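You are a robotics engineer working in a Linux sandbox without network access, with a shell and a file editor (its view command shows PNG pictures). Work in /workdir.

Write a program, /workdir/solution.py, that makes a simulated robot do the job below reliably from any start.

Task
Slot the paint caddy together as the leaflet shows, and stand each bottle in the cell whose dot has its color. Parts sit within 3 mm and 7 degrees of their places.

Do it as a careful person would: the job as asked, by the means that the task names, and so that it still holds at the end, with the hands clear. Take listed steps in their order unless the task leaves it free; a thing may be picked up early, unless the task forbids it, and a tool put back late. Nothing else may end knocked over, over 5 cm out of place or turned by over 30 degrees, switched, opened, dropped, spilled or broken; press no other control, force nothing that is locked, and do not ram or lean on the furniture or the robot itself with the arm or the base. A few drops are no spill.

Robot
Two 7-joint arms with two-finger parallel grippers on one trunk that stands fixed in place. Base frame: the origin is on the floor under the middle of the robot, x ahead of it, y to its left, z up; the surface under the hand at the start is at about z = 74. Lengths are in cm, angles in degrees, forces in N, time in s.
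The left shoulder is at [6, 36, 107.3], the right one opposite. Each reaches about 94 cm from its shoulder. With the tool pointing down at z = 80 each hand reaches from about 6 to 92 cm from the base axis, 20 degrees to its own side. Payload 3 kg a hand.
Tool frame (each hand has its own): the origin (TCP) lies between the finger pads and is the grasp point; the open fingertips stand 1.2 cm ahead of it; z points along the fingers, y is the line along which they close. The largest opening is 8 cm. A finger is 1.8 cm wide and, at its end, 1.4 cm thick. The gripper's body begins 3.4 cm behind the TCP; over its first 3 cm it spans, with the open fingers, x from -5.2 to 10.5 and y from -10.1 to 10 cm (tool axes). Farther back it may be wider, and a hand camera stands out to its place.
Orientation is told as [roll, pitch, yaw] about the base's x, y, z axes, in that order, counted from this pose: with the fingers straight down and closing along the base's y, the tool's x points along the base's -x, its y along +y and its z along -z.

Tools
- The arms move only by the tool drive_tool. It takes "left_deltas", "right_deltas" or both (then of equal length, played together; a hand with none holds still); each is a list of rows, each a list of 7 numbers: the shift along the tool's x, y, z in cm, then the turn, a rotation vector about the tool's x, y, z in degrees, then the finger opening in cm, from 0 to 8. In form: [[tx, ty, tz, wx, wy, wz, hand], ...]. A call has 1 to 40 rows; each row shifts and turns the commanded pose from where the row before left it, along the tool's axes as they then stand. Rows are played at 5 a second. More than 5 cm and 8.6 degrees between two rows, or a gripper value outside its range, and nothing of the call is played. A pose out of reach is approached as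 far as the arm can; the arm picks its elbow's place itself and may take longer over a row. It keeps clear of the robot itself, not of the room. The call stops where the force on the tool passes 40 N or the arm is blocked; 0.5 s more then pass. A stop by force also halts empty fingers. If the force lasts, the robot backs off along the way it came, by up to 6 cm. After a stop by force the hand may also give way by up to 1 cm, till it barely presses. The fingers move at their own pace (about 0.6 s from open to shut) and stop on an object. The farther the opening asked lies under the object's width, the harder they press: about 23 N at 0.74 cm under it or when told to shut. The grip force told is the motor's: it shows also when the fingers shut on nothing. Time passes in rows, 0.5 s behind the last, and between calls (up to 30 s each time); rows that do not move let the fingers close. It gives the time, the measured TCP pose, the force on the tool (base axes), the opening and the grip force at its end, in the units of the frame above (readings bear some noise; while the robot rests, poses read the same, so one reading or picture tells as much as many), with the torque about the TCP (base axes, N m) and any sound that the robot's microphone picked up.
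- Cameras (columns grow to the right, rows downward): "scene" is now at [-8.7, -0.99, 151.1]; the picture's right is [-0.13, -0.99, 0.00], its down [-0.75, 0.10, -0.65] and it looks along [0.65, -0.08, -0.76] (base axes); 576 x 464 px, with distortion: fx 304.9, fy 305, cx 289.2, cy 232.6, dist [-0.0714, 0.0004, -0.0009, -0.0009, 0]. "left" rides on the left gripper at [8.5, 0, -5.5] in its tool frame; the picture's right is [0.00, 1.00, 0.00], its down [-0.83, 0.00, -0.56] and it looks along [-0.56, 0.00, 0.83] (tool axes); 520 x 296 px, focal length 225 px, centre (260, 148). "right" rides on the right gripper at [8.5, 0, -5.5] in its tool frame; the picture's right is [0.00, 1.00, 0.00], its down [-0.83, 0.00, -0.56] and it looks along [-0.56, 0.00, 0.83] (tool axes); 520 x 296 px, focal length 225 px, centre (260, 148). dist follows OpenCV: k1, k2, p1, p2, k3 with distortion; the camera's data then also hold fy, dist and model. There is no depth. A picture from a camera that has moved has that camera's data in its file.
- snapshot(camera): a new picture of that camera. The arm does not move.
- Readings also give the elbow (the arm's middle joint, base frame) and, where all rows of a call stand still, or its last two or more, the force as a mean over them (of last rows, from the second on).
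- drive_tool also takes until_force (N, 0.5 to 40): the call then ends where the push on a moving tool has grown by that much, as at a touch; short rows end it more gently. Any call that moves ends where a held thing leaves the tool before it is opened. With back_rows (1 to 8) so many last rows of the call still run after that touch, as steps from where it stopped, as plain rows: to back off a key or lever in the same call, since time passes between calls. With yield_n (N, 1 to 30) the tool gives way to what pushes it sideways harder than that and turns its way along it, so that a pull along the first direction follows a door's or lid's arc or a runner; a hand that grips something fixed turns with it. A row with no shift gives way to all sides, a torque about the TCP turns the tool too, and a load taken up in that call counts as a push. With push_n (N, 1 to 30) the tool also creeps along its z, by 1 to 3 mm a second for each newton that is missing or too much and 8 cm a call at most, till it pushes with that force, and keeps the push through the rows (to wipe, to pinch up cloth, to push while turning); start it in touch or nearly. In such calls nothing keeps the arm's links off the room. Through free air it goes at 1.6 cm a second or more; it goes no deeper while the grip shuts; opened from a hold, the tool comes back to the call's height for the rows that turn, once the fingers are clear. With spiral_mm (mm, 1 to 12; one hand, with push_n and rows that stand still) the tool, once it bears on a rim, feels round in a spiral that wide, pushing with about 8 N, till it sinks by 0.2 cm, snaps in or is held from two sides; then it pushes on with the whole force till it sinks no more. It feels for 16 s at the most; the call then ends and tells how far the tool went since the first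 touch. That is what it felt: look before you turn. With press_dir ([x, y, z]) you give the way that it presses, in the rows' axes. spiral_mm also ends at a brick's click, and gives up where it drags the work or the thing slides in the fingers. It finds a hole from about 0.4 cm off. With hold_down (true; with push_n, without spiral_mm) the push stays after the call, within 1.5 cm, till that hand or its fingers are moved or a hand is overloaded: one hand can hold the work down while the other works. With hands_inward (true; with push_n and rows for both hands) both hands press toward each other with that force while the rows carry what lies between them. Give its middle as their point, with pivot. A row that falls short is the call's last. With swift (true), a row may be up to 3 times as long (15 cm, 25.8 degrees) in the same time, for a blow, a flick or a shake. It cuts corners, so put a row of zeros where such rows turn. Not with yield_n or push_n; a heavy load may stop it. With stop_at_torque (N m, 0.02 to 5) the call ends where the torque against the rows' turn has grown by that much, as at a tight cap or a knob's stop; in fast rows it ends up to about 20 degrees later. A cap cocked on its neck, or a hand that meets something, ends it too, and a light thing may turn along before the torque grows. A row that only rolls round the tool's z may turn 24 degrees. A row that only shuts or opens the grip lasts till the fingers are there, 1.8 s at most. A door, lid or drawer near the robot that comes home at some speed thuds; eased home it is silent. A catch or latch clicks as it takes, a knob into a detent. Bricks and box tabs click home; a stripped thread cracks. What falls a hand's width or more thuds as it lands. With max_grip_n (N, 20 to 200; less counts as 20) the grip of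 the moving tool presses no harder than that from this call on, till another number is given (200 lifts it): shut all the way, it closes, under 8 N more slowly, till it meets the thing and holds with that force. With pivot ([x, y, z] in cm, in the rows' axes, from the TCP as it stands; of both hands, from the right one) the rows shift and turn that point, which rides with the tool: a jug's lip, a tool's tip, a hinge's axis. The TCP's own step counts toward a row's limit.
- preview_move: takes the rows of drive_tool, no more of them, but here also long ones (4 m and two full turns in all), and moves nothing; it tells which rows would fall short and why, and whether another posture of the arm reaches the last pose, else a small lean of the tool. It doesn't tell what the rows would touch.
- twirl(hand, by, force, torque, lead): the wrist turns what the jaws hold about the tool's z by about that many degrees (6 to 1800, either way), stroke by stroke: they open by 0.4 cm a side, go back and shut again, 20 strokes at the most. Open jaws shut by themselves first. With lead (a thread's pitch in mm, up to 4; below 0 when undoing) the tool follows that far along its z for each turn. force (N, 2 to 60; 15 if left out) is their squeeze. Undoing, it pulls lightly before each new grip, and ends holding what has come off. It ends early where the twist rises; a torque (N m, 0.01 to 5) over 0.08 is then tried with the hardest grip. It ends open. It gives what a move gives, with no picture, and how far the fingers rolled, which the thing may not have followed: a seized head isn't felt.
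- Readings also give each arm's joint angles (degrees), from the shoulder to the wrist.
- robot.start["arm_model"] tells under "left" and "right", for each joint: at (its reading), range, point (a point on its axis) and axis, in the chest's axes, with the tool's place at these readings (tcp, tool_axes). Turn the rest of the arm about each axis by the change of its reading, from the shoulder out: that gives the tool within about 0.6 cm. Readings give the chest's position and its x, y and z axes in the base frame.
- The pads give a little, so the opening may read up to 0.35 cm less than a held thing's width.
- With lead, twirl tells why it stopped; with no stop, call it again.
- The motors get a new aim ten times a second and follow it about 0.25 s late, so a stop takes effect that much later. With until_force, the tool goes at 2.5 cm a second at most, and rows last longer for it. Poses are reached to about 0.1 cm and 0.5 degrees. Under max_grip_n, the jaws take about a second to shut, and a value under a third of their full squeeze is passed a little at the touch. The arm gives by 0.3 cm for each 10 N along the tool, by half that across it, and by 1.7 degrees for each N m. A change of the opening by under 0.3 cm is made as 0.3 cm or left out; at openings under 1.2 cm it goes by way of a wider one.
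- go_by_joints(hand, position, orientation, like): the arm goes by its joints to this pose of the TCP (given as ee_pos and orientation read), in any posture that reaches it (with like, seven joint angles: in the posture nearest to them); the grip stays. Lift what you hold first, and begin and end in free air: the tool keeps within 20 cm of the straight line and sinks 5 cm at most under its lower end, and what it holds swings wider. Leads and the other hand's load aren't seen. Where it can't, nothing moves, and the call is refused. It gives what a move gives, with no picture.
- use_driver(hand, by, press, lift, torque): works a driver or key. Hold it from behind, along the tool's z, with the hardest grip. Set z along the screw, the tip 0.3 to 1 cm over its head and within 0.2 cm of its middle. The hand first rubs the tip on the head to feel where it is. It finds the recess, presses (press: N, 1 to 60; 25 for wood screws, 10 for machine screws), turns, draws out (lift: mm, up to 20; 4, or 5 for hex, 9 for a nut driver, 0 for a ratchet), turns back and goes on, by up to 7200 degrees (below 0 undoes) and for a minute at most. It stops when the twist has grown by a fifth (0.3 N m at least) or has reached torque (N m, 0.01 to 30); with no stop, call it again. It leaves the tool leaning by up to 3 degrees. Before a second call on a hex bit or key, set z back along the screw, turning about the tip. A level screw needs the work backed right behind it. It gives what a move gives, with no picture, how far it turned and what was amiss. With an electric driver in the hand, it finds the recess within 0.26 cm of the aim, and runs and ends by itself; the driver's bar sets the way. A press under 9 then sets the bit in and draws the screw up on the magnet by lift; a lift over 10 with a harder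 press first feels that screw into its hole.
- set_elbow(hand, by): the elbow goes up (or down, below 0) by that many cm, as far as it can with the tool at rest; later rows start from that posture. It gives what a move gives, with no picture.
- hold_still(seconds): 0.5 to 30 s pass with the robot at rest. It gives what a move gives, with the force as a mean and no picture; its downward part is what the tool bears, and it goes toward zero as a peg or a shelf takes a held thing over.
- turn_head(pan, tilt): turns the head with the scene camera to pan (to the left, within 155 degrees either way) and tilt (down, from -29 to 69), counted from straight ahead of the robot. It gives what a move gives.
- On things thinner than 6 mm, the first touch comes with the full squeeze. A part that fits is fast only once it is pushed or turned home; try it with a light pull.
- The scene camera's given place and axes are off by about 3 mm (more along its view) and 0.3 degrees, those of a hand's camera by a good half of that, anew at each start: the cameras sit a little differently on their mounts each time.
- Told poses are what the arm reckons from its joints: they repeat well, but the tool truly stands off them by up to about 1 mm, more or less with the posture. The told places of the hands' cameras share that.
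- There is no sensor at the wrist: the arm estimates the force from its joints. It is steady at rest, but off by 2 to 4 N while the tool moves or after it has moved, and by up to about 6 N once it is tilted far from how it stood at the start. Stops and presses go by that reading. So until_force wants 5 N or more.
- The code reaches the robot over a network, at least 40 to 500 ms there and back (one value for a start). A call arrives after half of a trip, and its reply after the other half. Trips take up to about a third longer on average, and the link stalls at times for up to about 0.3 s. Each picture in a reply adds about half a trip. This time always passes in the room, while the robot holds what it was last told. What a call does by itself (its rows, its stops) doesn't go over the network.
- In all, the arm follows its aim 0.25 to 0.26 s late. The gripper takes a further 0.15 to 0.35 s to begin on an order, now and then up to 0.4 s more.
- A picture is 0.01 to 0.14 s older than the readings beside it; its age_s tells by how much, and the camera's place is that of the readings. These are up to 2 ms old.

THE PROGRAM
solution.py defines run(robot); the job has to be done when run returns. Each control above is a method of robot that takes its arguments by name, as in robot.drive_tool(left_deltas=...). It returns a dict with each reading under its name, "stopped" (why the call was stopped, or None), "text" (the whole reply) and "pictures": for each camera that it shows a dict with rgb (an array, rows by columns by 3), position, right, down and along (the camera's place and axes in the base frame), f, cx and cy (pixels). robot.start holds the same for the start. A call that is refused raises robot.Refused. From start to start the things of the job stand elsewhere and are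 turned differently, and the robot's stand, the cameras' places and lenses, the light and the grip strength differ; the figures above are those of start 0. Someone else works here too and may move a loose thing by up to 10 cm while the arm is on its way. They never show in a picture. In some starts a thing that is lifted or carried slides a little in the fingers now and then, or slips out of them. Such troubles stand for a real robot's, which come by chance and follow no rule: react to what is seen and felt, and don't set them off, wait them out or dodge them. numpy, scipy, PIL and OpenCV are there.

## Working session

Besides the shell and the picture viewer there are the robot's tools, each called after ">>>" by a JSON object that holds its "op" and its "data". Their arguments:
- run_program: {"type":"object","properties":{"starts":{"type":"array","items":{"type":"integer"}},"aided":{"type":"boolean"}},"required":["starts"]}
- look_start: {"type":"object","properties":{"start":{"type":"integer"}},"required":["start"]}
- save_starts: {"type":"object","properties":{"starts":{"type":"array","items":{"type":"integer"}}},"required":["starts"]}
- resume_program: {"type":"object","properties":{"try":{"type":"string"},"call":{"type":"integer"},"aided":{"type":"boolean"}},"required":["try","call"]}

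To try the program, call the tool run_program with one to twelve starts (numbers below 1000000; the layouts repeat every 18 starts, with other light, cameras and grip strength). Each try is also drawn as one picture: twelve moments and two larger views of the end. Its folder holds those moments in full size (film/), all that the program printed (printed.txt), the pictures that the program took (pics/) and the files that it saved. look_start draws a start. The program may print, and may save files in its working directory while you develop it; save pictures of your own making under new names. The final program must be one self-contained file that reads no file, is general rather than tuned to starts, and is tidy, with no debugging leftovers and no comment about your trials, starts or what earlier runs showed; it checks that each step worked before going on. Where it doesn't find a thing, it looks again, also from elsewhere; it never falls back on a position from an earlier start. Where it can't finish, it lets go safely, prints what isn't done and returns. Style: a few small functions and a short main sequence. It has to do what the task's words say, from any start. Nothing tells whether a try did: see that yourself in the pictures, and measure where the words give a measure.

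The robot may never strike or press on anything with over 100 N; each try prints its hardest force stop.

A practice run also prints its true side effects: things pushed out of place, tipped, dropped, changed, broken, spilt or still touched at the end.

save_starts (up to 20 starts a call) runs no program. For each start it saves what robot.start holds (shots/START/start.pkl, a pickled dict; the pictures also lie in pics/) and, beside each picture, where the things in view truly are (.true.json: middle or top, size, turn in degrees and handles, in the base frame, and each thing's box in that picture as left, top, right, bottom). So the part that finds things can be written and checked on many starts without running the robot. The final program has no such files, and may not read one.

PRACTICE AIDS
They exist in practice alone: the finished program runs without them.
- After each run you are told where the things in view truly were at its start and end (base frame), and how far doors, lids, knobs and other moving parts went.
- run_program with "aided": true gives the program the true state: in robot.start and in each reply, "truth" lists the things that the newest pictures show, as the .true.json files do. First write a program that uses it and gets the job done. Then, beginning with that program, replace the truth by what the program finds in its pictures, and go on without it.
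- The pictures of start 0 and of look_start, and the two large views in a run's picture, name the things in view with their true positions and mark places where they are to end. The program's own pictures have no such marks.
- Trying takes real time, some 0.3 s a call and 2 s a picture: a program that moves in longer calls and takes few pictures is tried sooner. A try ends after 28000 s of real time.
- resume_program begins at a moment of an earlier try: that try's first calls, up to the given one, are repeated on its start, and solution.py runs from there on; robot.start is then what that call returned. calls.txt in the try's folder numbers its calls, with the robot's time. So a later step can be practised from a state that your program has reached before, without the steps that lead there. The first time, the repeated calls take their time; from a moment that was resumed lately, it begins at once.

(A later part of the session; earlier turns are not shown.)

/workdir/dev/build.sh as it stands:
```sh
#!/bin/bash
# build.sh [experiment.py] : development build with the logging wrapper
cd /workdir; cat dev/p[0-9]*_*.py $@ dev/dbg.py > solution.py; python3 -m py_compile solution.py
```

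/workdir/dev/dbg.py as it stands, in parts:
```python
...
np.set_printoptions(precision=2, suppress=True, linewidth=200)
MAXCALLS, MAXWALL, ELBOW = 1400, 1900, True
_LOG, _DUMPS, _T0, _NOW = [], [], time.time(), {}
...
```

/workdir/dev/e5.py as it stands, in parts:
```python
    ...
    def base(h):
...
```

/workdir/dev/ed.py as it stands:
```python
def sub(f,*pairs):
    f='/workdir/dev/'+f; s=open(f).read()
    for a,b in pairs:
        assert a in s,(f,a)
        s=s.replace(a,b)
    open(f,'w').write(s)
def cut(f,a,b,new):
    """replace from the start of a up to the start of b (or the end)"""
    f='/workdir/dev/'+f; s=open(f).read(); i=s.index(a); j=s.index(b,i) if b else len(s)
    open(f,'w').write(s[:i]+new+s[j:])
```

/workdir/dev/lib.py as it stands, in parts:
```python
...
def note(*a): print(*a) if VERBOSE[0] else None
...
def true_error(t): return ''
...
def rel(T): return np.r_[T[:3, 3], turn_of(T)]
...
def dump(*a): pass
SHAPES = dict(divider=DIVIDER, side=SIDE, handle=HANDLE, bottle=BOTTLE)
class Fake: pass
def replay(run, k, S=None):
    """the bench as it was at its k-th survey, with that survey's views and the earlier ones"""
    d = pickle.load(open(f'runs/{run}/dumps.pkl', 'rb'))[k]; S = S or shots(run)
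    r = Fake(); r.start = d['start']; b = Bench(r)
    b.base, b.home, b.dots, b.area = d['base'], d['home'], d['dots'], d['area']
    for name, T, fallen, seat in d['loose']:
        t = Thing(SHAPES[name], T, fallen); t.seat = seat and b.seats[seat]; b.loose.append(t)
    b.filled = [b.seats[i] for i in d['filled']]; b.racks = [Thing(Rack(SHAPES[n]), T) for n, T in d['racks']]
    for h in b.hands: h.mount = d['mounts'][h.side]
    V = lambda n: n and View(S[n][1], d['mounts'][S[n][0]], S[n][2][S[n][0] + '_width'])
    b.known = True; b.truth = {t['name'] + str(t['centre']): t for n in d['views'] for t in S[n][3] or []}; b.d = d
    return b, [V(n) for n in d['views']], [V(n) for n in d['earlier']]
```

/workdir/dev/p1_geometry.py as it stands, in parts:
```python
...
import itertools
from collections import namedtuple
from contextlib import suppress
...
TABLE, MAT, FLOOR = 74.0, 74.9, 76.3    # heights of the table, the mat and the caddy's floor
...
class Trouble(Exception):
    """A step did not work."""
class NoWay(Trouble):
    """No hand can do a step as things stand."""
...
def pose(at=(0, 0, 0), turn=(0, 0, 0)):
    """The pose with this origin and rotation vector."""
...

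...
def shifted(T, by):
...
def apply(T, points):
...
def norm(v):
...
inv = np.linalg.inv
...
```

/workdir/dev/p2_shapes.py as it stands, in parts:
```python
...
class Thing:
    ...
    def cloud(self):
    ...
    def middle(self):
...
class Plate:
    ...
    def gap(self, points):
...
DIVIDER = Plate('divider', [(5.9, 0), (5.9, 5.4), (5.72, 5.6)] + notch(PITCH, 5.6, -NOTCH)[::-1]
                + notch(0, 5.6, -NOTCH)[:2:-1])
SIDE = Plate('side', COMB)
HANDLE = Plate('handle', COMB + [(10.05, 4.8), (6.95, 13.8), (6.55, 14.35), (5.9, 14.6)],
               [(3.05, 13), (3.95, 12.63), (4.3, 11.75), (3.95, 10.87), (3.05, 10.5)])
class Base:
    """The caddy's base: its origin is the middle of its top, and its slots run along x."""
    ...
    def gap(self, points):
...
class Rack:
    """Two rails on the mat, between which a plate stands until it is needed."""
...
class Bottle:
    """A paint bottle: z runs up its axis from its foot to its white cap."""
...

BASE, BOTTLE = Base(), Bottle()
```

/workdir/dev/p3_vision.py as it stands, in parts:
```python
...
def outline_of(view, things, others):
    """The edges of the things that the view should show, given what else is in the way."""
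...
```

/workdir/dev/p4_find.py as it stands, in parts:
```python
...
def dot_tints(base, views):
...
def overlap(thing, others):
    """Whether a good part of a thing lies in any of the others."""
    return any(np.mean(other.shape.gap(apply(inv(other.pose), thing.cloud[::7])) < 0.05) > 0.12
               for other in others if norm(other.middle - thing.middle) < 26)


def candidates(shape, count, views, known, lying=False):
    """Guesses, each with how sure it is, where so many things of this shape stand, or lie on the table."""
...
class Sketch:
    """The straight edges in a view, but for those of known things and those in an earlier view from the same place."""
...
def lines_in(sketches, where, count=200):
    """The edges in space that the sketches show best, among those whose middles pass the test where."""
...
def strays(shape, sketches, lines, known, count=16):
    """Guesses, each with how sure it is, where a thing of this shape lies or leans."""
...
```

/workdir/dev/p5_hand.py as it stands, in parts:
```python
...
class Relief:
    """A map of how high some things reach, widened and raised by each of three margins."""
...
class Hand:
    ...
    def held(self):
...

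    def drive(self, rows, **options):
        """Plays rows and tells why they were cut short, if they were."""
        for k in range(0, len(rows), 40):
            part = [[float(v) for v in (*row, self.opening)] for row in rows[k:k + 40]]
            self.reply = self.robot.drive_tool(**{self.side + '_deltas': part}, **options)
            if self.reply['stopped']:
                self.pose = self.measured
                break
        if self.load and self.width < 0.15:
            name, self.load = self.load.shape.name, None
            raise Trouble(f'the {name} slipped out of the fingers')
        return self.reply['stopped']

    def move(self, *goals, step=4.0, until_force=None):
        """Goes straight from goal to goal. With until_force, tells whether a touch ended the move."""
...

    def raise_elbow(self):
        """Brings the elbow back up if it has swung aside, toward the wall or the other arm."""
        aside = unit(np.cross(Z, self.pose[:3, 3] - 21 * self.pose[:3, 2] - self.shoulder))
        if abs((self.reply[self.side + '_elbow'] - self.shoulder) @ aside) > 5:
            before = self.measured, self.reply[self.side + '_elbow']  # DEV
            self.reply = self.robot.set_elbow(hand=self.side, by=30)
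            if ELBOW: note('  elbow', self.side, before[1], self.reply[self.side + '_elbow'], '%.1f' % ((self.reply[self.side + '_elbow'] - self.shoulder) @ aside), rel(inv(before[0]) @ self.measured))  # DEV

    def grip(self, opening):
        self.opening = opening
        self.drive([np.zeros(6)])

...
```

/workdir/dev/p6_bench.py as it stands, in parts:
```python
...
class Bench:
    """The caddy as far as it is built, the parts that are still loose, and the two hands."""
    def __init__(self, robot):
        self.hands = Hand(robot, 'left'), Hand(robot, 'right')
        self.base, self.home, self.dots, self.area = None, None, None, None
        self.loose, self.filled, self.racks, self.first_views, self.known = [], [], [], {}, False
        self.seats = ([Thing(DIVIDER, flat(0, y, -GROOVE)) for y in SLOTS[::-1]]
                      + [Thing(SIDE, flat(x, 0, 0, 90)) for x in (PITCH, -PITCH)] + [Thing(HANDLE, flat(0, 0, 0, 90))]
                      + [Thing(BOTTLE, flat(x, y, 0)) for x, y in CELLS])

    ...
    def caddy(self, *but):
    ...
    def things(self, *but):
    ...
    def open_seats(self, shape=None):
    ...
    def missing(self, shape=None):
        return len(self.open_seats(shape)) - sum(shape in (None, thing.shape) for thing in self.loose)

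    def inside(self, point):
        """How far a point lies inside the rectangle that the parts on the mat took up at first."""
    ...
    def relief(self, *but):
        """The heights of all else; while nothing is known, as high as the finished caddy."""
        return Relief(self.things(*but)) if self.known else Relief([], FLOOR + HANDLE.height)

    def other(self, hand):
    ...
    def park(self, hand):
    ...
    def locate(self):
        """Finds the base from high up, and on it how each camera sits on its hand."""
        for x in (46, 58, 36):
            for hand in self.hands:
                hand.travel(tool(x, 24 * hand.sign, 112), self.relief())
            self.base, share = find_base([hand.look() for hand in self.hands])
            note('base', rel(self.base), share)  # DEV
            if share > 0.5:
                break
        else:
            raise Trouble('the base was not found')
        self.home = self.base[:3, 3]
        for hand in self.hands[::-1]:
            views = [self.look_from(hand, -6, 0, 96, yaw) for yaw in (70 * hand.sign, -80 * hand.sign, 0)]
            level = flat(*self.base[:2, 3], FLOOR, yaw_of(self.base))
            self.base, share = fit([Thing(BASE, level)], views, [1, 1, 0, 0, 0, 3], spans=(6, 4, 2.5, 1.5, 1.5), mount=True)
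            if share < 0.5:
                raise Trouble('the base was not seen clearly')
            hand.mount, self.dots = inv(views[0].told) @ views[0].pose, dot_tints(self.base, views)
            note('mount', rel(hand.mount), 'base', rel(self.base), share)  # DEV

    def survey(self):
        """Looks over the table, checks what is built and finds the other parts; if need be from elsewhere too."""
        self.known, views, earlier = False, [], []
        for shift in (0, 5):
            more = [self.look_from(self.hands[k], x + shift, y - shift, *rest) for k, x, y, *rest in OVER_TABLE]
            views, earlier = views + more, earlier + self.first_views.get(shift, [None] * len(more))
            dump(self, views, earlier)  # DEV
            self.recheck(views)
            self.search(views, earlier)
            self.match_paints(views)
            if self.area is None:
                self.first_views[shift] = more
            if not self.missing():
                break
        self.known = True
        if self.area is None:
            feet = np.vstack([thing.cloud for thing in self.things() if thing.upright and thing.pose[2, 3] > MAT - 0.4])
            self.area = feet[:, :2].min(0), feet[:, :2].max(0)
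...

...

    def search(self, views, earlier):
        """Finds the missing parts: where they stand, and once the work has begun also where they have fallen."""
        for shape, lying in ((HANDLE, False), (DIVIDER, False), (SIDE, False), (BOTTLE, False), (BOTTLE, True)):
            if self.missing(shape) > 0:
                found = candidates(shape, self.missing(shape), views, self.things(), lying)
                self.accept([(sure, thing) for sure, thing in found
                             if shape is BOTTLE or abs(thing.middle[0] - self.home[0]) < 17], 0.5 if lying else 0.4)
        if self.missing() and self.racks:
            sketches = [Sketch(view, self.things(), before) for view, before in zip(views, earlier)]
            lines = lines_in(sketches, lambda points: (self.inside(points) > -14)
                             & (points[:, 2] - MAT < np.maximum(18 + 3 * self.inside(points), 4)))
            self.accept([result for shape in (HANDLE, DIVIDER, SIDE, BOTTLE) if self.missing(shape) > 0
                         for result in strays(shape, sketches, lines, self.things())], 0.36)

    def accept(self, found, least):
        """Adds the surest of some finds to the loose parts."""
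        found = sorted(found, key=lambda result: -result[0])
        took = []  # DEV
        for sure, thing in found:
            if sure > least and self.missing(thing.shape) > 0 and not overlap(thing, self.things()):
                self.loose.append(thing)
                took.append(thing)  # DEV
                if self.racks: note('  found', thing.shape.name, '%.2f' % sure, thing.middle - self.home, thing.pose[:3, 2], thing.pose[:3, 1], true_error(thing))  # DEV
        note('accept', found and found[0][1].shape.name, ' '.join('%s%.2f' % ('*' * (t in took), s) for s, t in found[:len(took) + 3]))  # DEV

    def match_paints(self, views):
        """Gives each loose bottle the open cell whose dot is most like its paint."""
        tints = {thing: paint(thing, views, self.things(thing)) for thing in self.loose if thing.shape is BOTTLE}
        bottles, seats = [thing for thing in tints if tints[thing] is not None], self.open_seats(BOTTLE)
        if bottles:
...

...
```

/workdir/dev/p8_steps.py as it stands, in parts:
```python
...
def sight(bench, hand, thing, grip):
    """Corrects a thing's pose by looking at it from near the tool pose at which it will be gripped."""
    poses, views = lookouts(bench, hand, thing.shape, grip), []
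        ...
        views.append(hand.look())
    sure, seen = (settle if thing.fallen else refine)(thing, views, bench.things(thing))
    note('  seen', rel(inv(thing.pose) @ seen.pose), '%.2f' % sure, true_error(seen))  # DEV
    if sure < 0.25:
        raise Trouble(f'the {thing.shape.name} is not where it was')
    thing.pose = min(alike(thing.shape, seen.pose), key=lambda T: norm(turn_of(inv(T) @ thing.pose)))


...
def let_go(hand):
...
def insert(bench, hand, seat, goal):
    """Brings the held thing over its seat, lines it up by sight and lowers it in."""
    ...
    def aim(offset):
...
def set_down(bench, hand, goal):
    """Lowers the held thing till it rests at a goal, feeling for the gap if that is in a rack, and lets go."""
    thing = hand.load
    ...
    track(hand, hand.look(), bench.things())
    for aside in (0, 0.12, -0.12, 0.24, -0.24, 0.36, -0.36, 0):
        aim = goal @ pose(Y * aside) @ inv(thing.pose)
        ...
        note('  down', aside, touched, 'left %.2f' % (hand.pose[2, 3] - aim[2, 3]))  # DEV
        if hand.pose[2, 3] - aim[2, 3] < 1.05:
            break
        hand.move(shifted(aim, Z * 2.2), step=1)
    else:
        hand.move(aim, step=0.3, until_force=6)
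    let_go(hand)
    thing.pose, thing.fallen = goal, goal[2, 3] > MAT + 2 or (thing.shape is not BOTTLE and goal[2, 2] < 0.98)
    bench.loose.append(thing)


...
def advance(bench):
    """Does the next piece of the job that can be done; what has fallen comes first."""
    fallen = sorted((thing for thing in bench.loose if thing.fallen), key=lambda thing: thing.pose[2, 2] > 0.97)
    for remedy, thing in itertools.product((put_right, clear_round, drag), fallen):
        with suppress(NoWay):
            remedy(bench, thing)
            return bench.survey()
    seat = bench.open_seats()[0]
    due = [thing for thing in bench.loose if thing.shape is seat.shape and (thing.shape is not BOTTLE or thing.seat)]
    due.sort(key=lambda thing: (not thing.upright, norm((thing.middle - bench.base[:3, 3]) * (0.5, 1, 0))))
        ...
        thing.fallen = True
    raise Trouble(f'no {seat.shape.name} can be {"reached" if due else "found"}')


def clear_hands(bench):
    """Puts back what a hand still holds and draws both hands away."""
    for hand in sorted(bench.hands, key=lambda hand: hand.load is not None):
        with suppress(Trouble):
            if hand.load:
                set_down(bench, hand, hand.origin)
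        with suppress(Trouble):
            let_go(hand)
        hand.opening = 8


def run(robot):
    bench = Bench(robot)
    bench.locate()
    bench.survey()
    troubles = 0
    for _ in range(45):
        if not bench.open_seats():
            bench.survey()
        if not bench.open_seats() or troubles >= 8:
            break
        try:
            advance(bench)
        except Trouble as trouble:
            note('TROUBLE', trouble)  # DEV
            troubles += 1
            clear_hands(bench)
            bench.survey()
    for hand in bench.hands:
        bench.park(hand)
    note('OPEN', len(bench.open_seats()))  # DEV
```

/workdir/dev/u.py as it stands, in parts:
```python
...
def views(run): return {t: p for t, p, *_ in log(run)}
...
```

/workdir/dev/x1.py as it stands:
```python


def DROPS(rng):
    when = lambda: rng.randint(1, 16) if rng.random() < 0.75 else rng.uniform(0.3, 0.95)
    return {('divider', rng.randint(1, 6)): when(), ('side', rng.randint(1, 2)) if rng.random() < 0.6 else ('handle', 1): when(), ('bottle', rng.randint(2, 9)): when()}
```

```bash
cd /workdir && python3 - <<'E'
import sys; sys.path.insert(0,'dev')
from ed import *
cut('p5_hand.py', "    def raise_elbow(self):", "    def grip(self", '''    def raise_elbow(self):
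        """Brings the elbow back up once the upper arm has twisted it aside, toward the wall or the other arm."""
        if abs(self.reply[self.side + '_joint angles'][2]) > 15:
            before = self.measured, self.reply[self.side + '_joint angles']  # DEV
            self.reply = self.robot.set_elbow(hand=self.side, by=30)
            note('  elbow', self.side, np.round(before[1]), np.round(self.reply[self.side + '_joint angles']), rel(inv(before[0]) @ self.measured))  # DEV

''')
sub('p4_find.py',
("""    \"\"\"Whether a good part of a thing lies in any of the others.\"\"\"
    return any(np.mean(other.shape.gap(apply(inv(other.pose), thing.cloud[::7])) < 0.05) > 0.12
               for other in others if norm(other.middle - thing.middle) < 26)
""", """    \"\"\"Whether a good part of a thing lies in any of the others. It may lie flat on the base.\"\"\"
    gaps = (other.shape.gap(apply(inv(other.pose), thing.cloud[::7])) + 0.4 * (other.shape is BASE)
            for other in others if norm(other.middle - thing.middle) < 26)
    return any(np.mean(gap < 0.05) > 0.12 for gap in gaps)
"""))
sub('p6_bench.py',
("self.loose, self.filled, self.racks, self.first_views, self.known = [], [], [], {}, False",
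 "self.loose, self.filled, self.racks, self.phantoms = [], [], [], []\n        self.first_views, self.known = {}, False"),
("""        \"\"\"The heights of all else; while nothing is known, as high as the finished caddy.\"\"\"
        return Relief(self.things(*but)) if self.known else Relief([], FLOOR + HANDLE.height)
""", """        \"\"\"The heights of all else, where a part whose place is not known may be anywhere.\"\"\"
        if not self.known:
            return Relief([], FLOOR + HANDLE.height)
        lost = [FLOOR + shape.height for shape in SHAPES if self.missing(shape) > 0]
        return Relief(self.things(*but), max(lost, default=MAT))
"""),
("""        return len(self.open_seats(shape)) - sum(shape in (None, thing.shape) for thing in self.loose)
""", """        about = self.loose + [hand.load for hand in self.hands if hand.load]
        return len(self.open_seats(shape)) - sum(shape in (None, thing.shape) for thing in about)
"""),
("""        self.known, views, earlier = False, [], []
        for shift in (0, 5):
""", """        self.known, views, earlier = False, [], []
        if self.dots is None:
            self.locate()
        for shift in (0, 5, -4):
"""),
("""        self.home = self.base[:3, 3]
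        for hand in self.hands[::-1]:
""", """        self.home = self.base[:3, 3]
        for hand in self.hands[::-1]:
"""),
("""            hand.mount, self.dots = inv(views[0].told) @ views[0].pose, dot_tints(self.base, views)
            note('mount', rel(hand.mount), 'base', rel(self.base), share)  # DEV
""", """            hand.mount = inv(views[0].told) @ views[0].pose
            note('mount', rel(hand.mount), 'base', rel(self.base), share)  # DEV
        self.dots = dot_tints(self.base, views)
"""),
)
cut('p6_bench.py', "    def search(self", "    def match_paints", '''    def search(self, views, earlier):
        """Finds the missing parts: where they stand, and once the work has begun also where they have fallen."""
        found = []
        for shape, lying in [(shape, False) for shape in SHAPES] + [(BOTTLE, True)]:
            if self.missing(shape) > 0:
                found += [(sure - 0.1 * lying - 0.04, thing)
                          for sure, thing in candidates(shape, self.missing(shape), views, self.things(), lying)
                          if shape is BOTTLE or abs(thing.middle[0] - self.home[0]) < 17]
                self.accept([result for result in found if result[1].shape is shape], 0.48 if self.racks else 0.36)
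        if self.missing() and self.racks:
            sketches = [Sketch(view, self.things(), before) for view, before in zip(views, earlier)]
            lines = lines_in(sketches, lambda points: (self.inside(points) > -14)
                             & (points[:, 2] - MAT < np.maximum(18 + 3 * self.inside(points), 4)))
            self.accept(found + [result for shape in SHAPES if self.missing(shape) > 0
                                 for result in strays(shape, sketches, lines, self.things())], 0.36)

    def accept(self, found, least):
        """Adds the surest of some finds to the loose parts. Those that a closer look did not bear out count less."""
        found = [(sure - 0.1 * sum(overlap(thing, [phantom]) for phantom in self.phantoms), thing) for sure, thing in found]
        found = sorted(found, key=lambda result: -result[0])
        took = []  # DEV
        for sure, thing in found:
            if sure > least and self.missing(thing.shape) > 0 and not overlap(thing, self.things()):
                self.loose.append(thing)
                took.append(thing)  # DEV
                if self.racks: note('  found', thing.shape.name, '%.2f' % sure, thing.middle - self.home, thing.pose[:3, 2], thing.pose[:3, 1], true_error(thing))  # DEV
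        note('accept', found and found[0][1].shape.name, ' '.join('%s%.2f' % ('*' * (t in took), s) for s, t in found[:len(took) + 3]))  # DEV

''')
sub('p2_shapes.py', ("BASE, BOTTLE = Base(), Bottle()", "BASE, BOTTLE = Base(), Bottle()\nSHAPES = HANDLE, DIVIDER, SIDE, BOTTLE"))
sub('lib.py', ("SHAPES = dict(", "NAMED = dict("), ("SHAPES[name]", "NAMED[name]"), ("SHAPES[n]", "NAMED[n]"))
sub('p8_steps.py',
("""    sure, seen = (settle if thing.fallen else refine)(thing, views, bench.things(thing))
    note('  seen', rel(inv(thing.pose) @ seen.pose), '%.2f' % sure, true_error(seen))  # DEV
    if sure < 0.25:
        raise""", """    if sum(len(outline_of(view, [thing], bench.things(thing))) for view in views) < 30:
        note('  hidden')  # DEV
        return
    sure, seen = (settle if thing.fallen else refine)(thing, views, bench.things(thing))
    note('  seen', rel(inv(thing.pose) @ seen.pose), '%.2f' % sure, true_error(seen))  # DEV
    if sure < 0.25:
        bench.loose.remove(thing)
        bench.phantoms.append(thing)
        raise"""),
('''"""Corrects a thing's pose by looking at it from near the tool pose at which it will be gripped."""''',
 '''"""Corrects a thing's pose by looking at it from near where it will be gripped, unless it is hidden from there."""'''),
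("""        if hand.pose[2, 3] - aim[2, 3] < 1.05:
            break
        hand.move(shifted(aim, Z * 2.2), step=1)
    else:
        hand.move(aim, step=0.3, until_force=6)
    let_go(hand)
    thing.pose, thing.fallen = goal, goal[2, 3] > MAT + 2 or (thing.shape is not BOTTLE and goal[2, 2] < 0.98)
    bench.loose.append(thing)
""", """        left = hand.pose[2, 3] - aim[2, 3]
        if left < 1.05:
            let_go(hand)
            thing.pose, thing.fallen = goal, goal[2, 3] > MAT + 2 or (thing.shape is not BOTTLE and goal[2, 2] < 0.98)
            bench.loose.append(thing)
            return
        hand.move(shifted(hand.pose, Z * (2.3 - left)), step=1)
        if left > Rack.height + 0.3 or thing.shape is BOTTLE:
            break
    raise Trouble(f'something is in the way where the {thing.shape.name} should stand')
"""),
("for aside in (0, 0.12, -0.12, 0.24, -0.24, 0.36, -0.36, 0):", "for aside in (0, 0.12, -0.12, 0.24, -0.24, 0.36, -0.36):"),
("key=lambda thing: thing.pose[2, 2] > 0.97)", "key=lambda thing: (thing.pose[2, 2] > 0.99, -thing.middle[2]))"),
("""            remedy(bench, thing)
            return bench.survey()
""", """            remedy(bench, thing)
            bench.known = False
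            return
"""),
)
cut('p8_steps.py', "def clear_hands(bench):", None, '''def clear_hands(bench):
    """Puts back what a hand still holds, or else lowers it till it rests, and draws both hands away."""
    for hand in sorted(bench.hands, key=lambda hand: hand.load is not None):
        with suppress(Trouble):
            if hand.load:
                set_down(bench, hand, hand.origin)
        with suppress(Trouble):
            if hand.load:
                hand.move(shifted(hand.pose, Z * (TABLE - hand.held.cloud[:, 2].min())), step=0.3, until_force=6)
        with suppress(Trouble):
            let_go(hand)
        hand.opening = 8


def run(robot):
    bench, troubles = Bench(robot), []
    for _ in range(60):
        try:
            if not bench.known or not bench.open_seats():
                bench.survey()
            if not bench.open_seats():
                break
            advance(bench)
        except Trouble as trouble:
            note('TROUBLE', trouble)  # DEV
            troubles.append(str(trouble))
            clear_hands(bench)
            bench.known = False
            if len(troubles) > 11 or troubles[-3:] == [str(trouble)] * 3 and isinstance(trouble, NoWay):
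                break
    for hand in bench.hands:
        with suppress(Trouble):
            bench.park(hand)
    note('OPEN', len(bench.open_seats()))  # DEV
    if bench.open_seats():
        print('Not done: still to go into the caddy are', dict(Counter(seat.shape.name for seat in bench.open_seats())))
        print('The last troubles:', '; '.join(troubles[-3:]))
    else:
        print('The caddy is built, and each bottle stands in the cell of its colour.')
''')
sub('p8_steps.py', ("""    raise Trouble(f'no {seat.shape.name} can be {"reached" if due else "found"}')""", """    raise NoWay(f'no {seat.shape.name} can be {"reached" if due else "found"}')"""))
sub('p1_geometry.py', ("from collections import namedtuple", "from collections import Counter, namedtuple"))
E
grep -n "self.robot\.\|self.home" dev/p5_hand.py dev/p6_bench.py | cut -c1-150
```

```text
dev/p5_hand.py:110:            self.reply = self.robot.drive_tool(**{self.side + '_deltas': part}, **options)
dev/p5_hand.py:155:            self.reply = self.robot.set_elbow(hand=self.side, by=30)
dev/p5_hand.py:163:        view = View(self.robot.snapshot(camera=self.side)['pictures'][self.side], self.mount, self.width)
dev/p6_bench.py:20:        self.base, self.home, self.dots, self.area = None, None, None, None
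dev/p6_bench.py:58:        goal = tool(46, self.home[1] + 44 * hand.sign, 106)
dev/p6_bench.py:69:        goal = tool(self.home[0] + x, self.home[1] + y, z, 0, pitch)
dev/p6_bench.py:88:        self.home = self.base[:3, 3]
dev/p6_bench.py:162:                          if shape is BOTTLE or abs(thing.middle[0] - self.home[0]) < 17]
dev/p6_bench.py:180:                if self.racks: note('  found', thing.shape.name, '%.2f' % sure, thing.middle - self.home, thing.pose[:3, 2], thing
```

```bash
cd /workdir && python3 - <<'E'
import sys; sys.path.insert(0,'dev')
from ed import *
sub('p6_bench.py', ("self.base, self.home, self.dots, self.area = None, None, None, None", "self.base, self.home, self.dots, self.area = None, np.zeros(3), None, None"))
sub('p5_hand.py',
("""    def drive(self, rows, **options):
""", """    def order(self, control, **arguments):
        try:
            self.reply = control(**arguments)
        except self.robot.Refused as refusal:
            self.pose = self.measured
            raise Trouble(f'the {self.side} arm refused a move') from refusal

    def drive(self, rows, **options):
"""),
("self.reply = self.robot.drive_tool(**{self.side + '_deltas': part}, **options)", "self.order(self.robot.drive_tool, **{self.side + '_deltas': part}, **options)"),
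("self.reply = self.robot.set_elbow(hand=self.side, by=30)", "self.order(self.robot.set_elbow, hand=self.side, by=30)"))
sub('dbg.py', ("MAXCALLS, MAXWALL, ELBOW = 1400, 1900, True", "MAXCALLS, MAXWALL = 1700, 2100"))
E
bash dev/build.sh dev/x1.py
```

```text
(no output)
```

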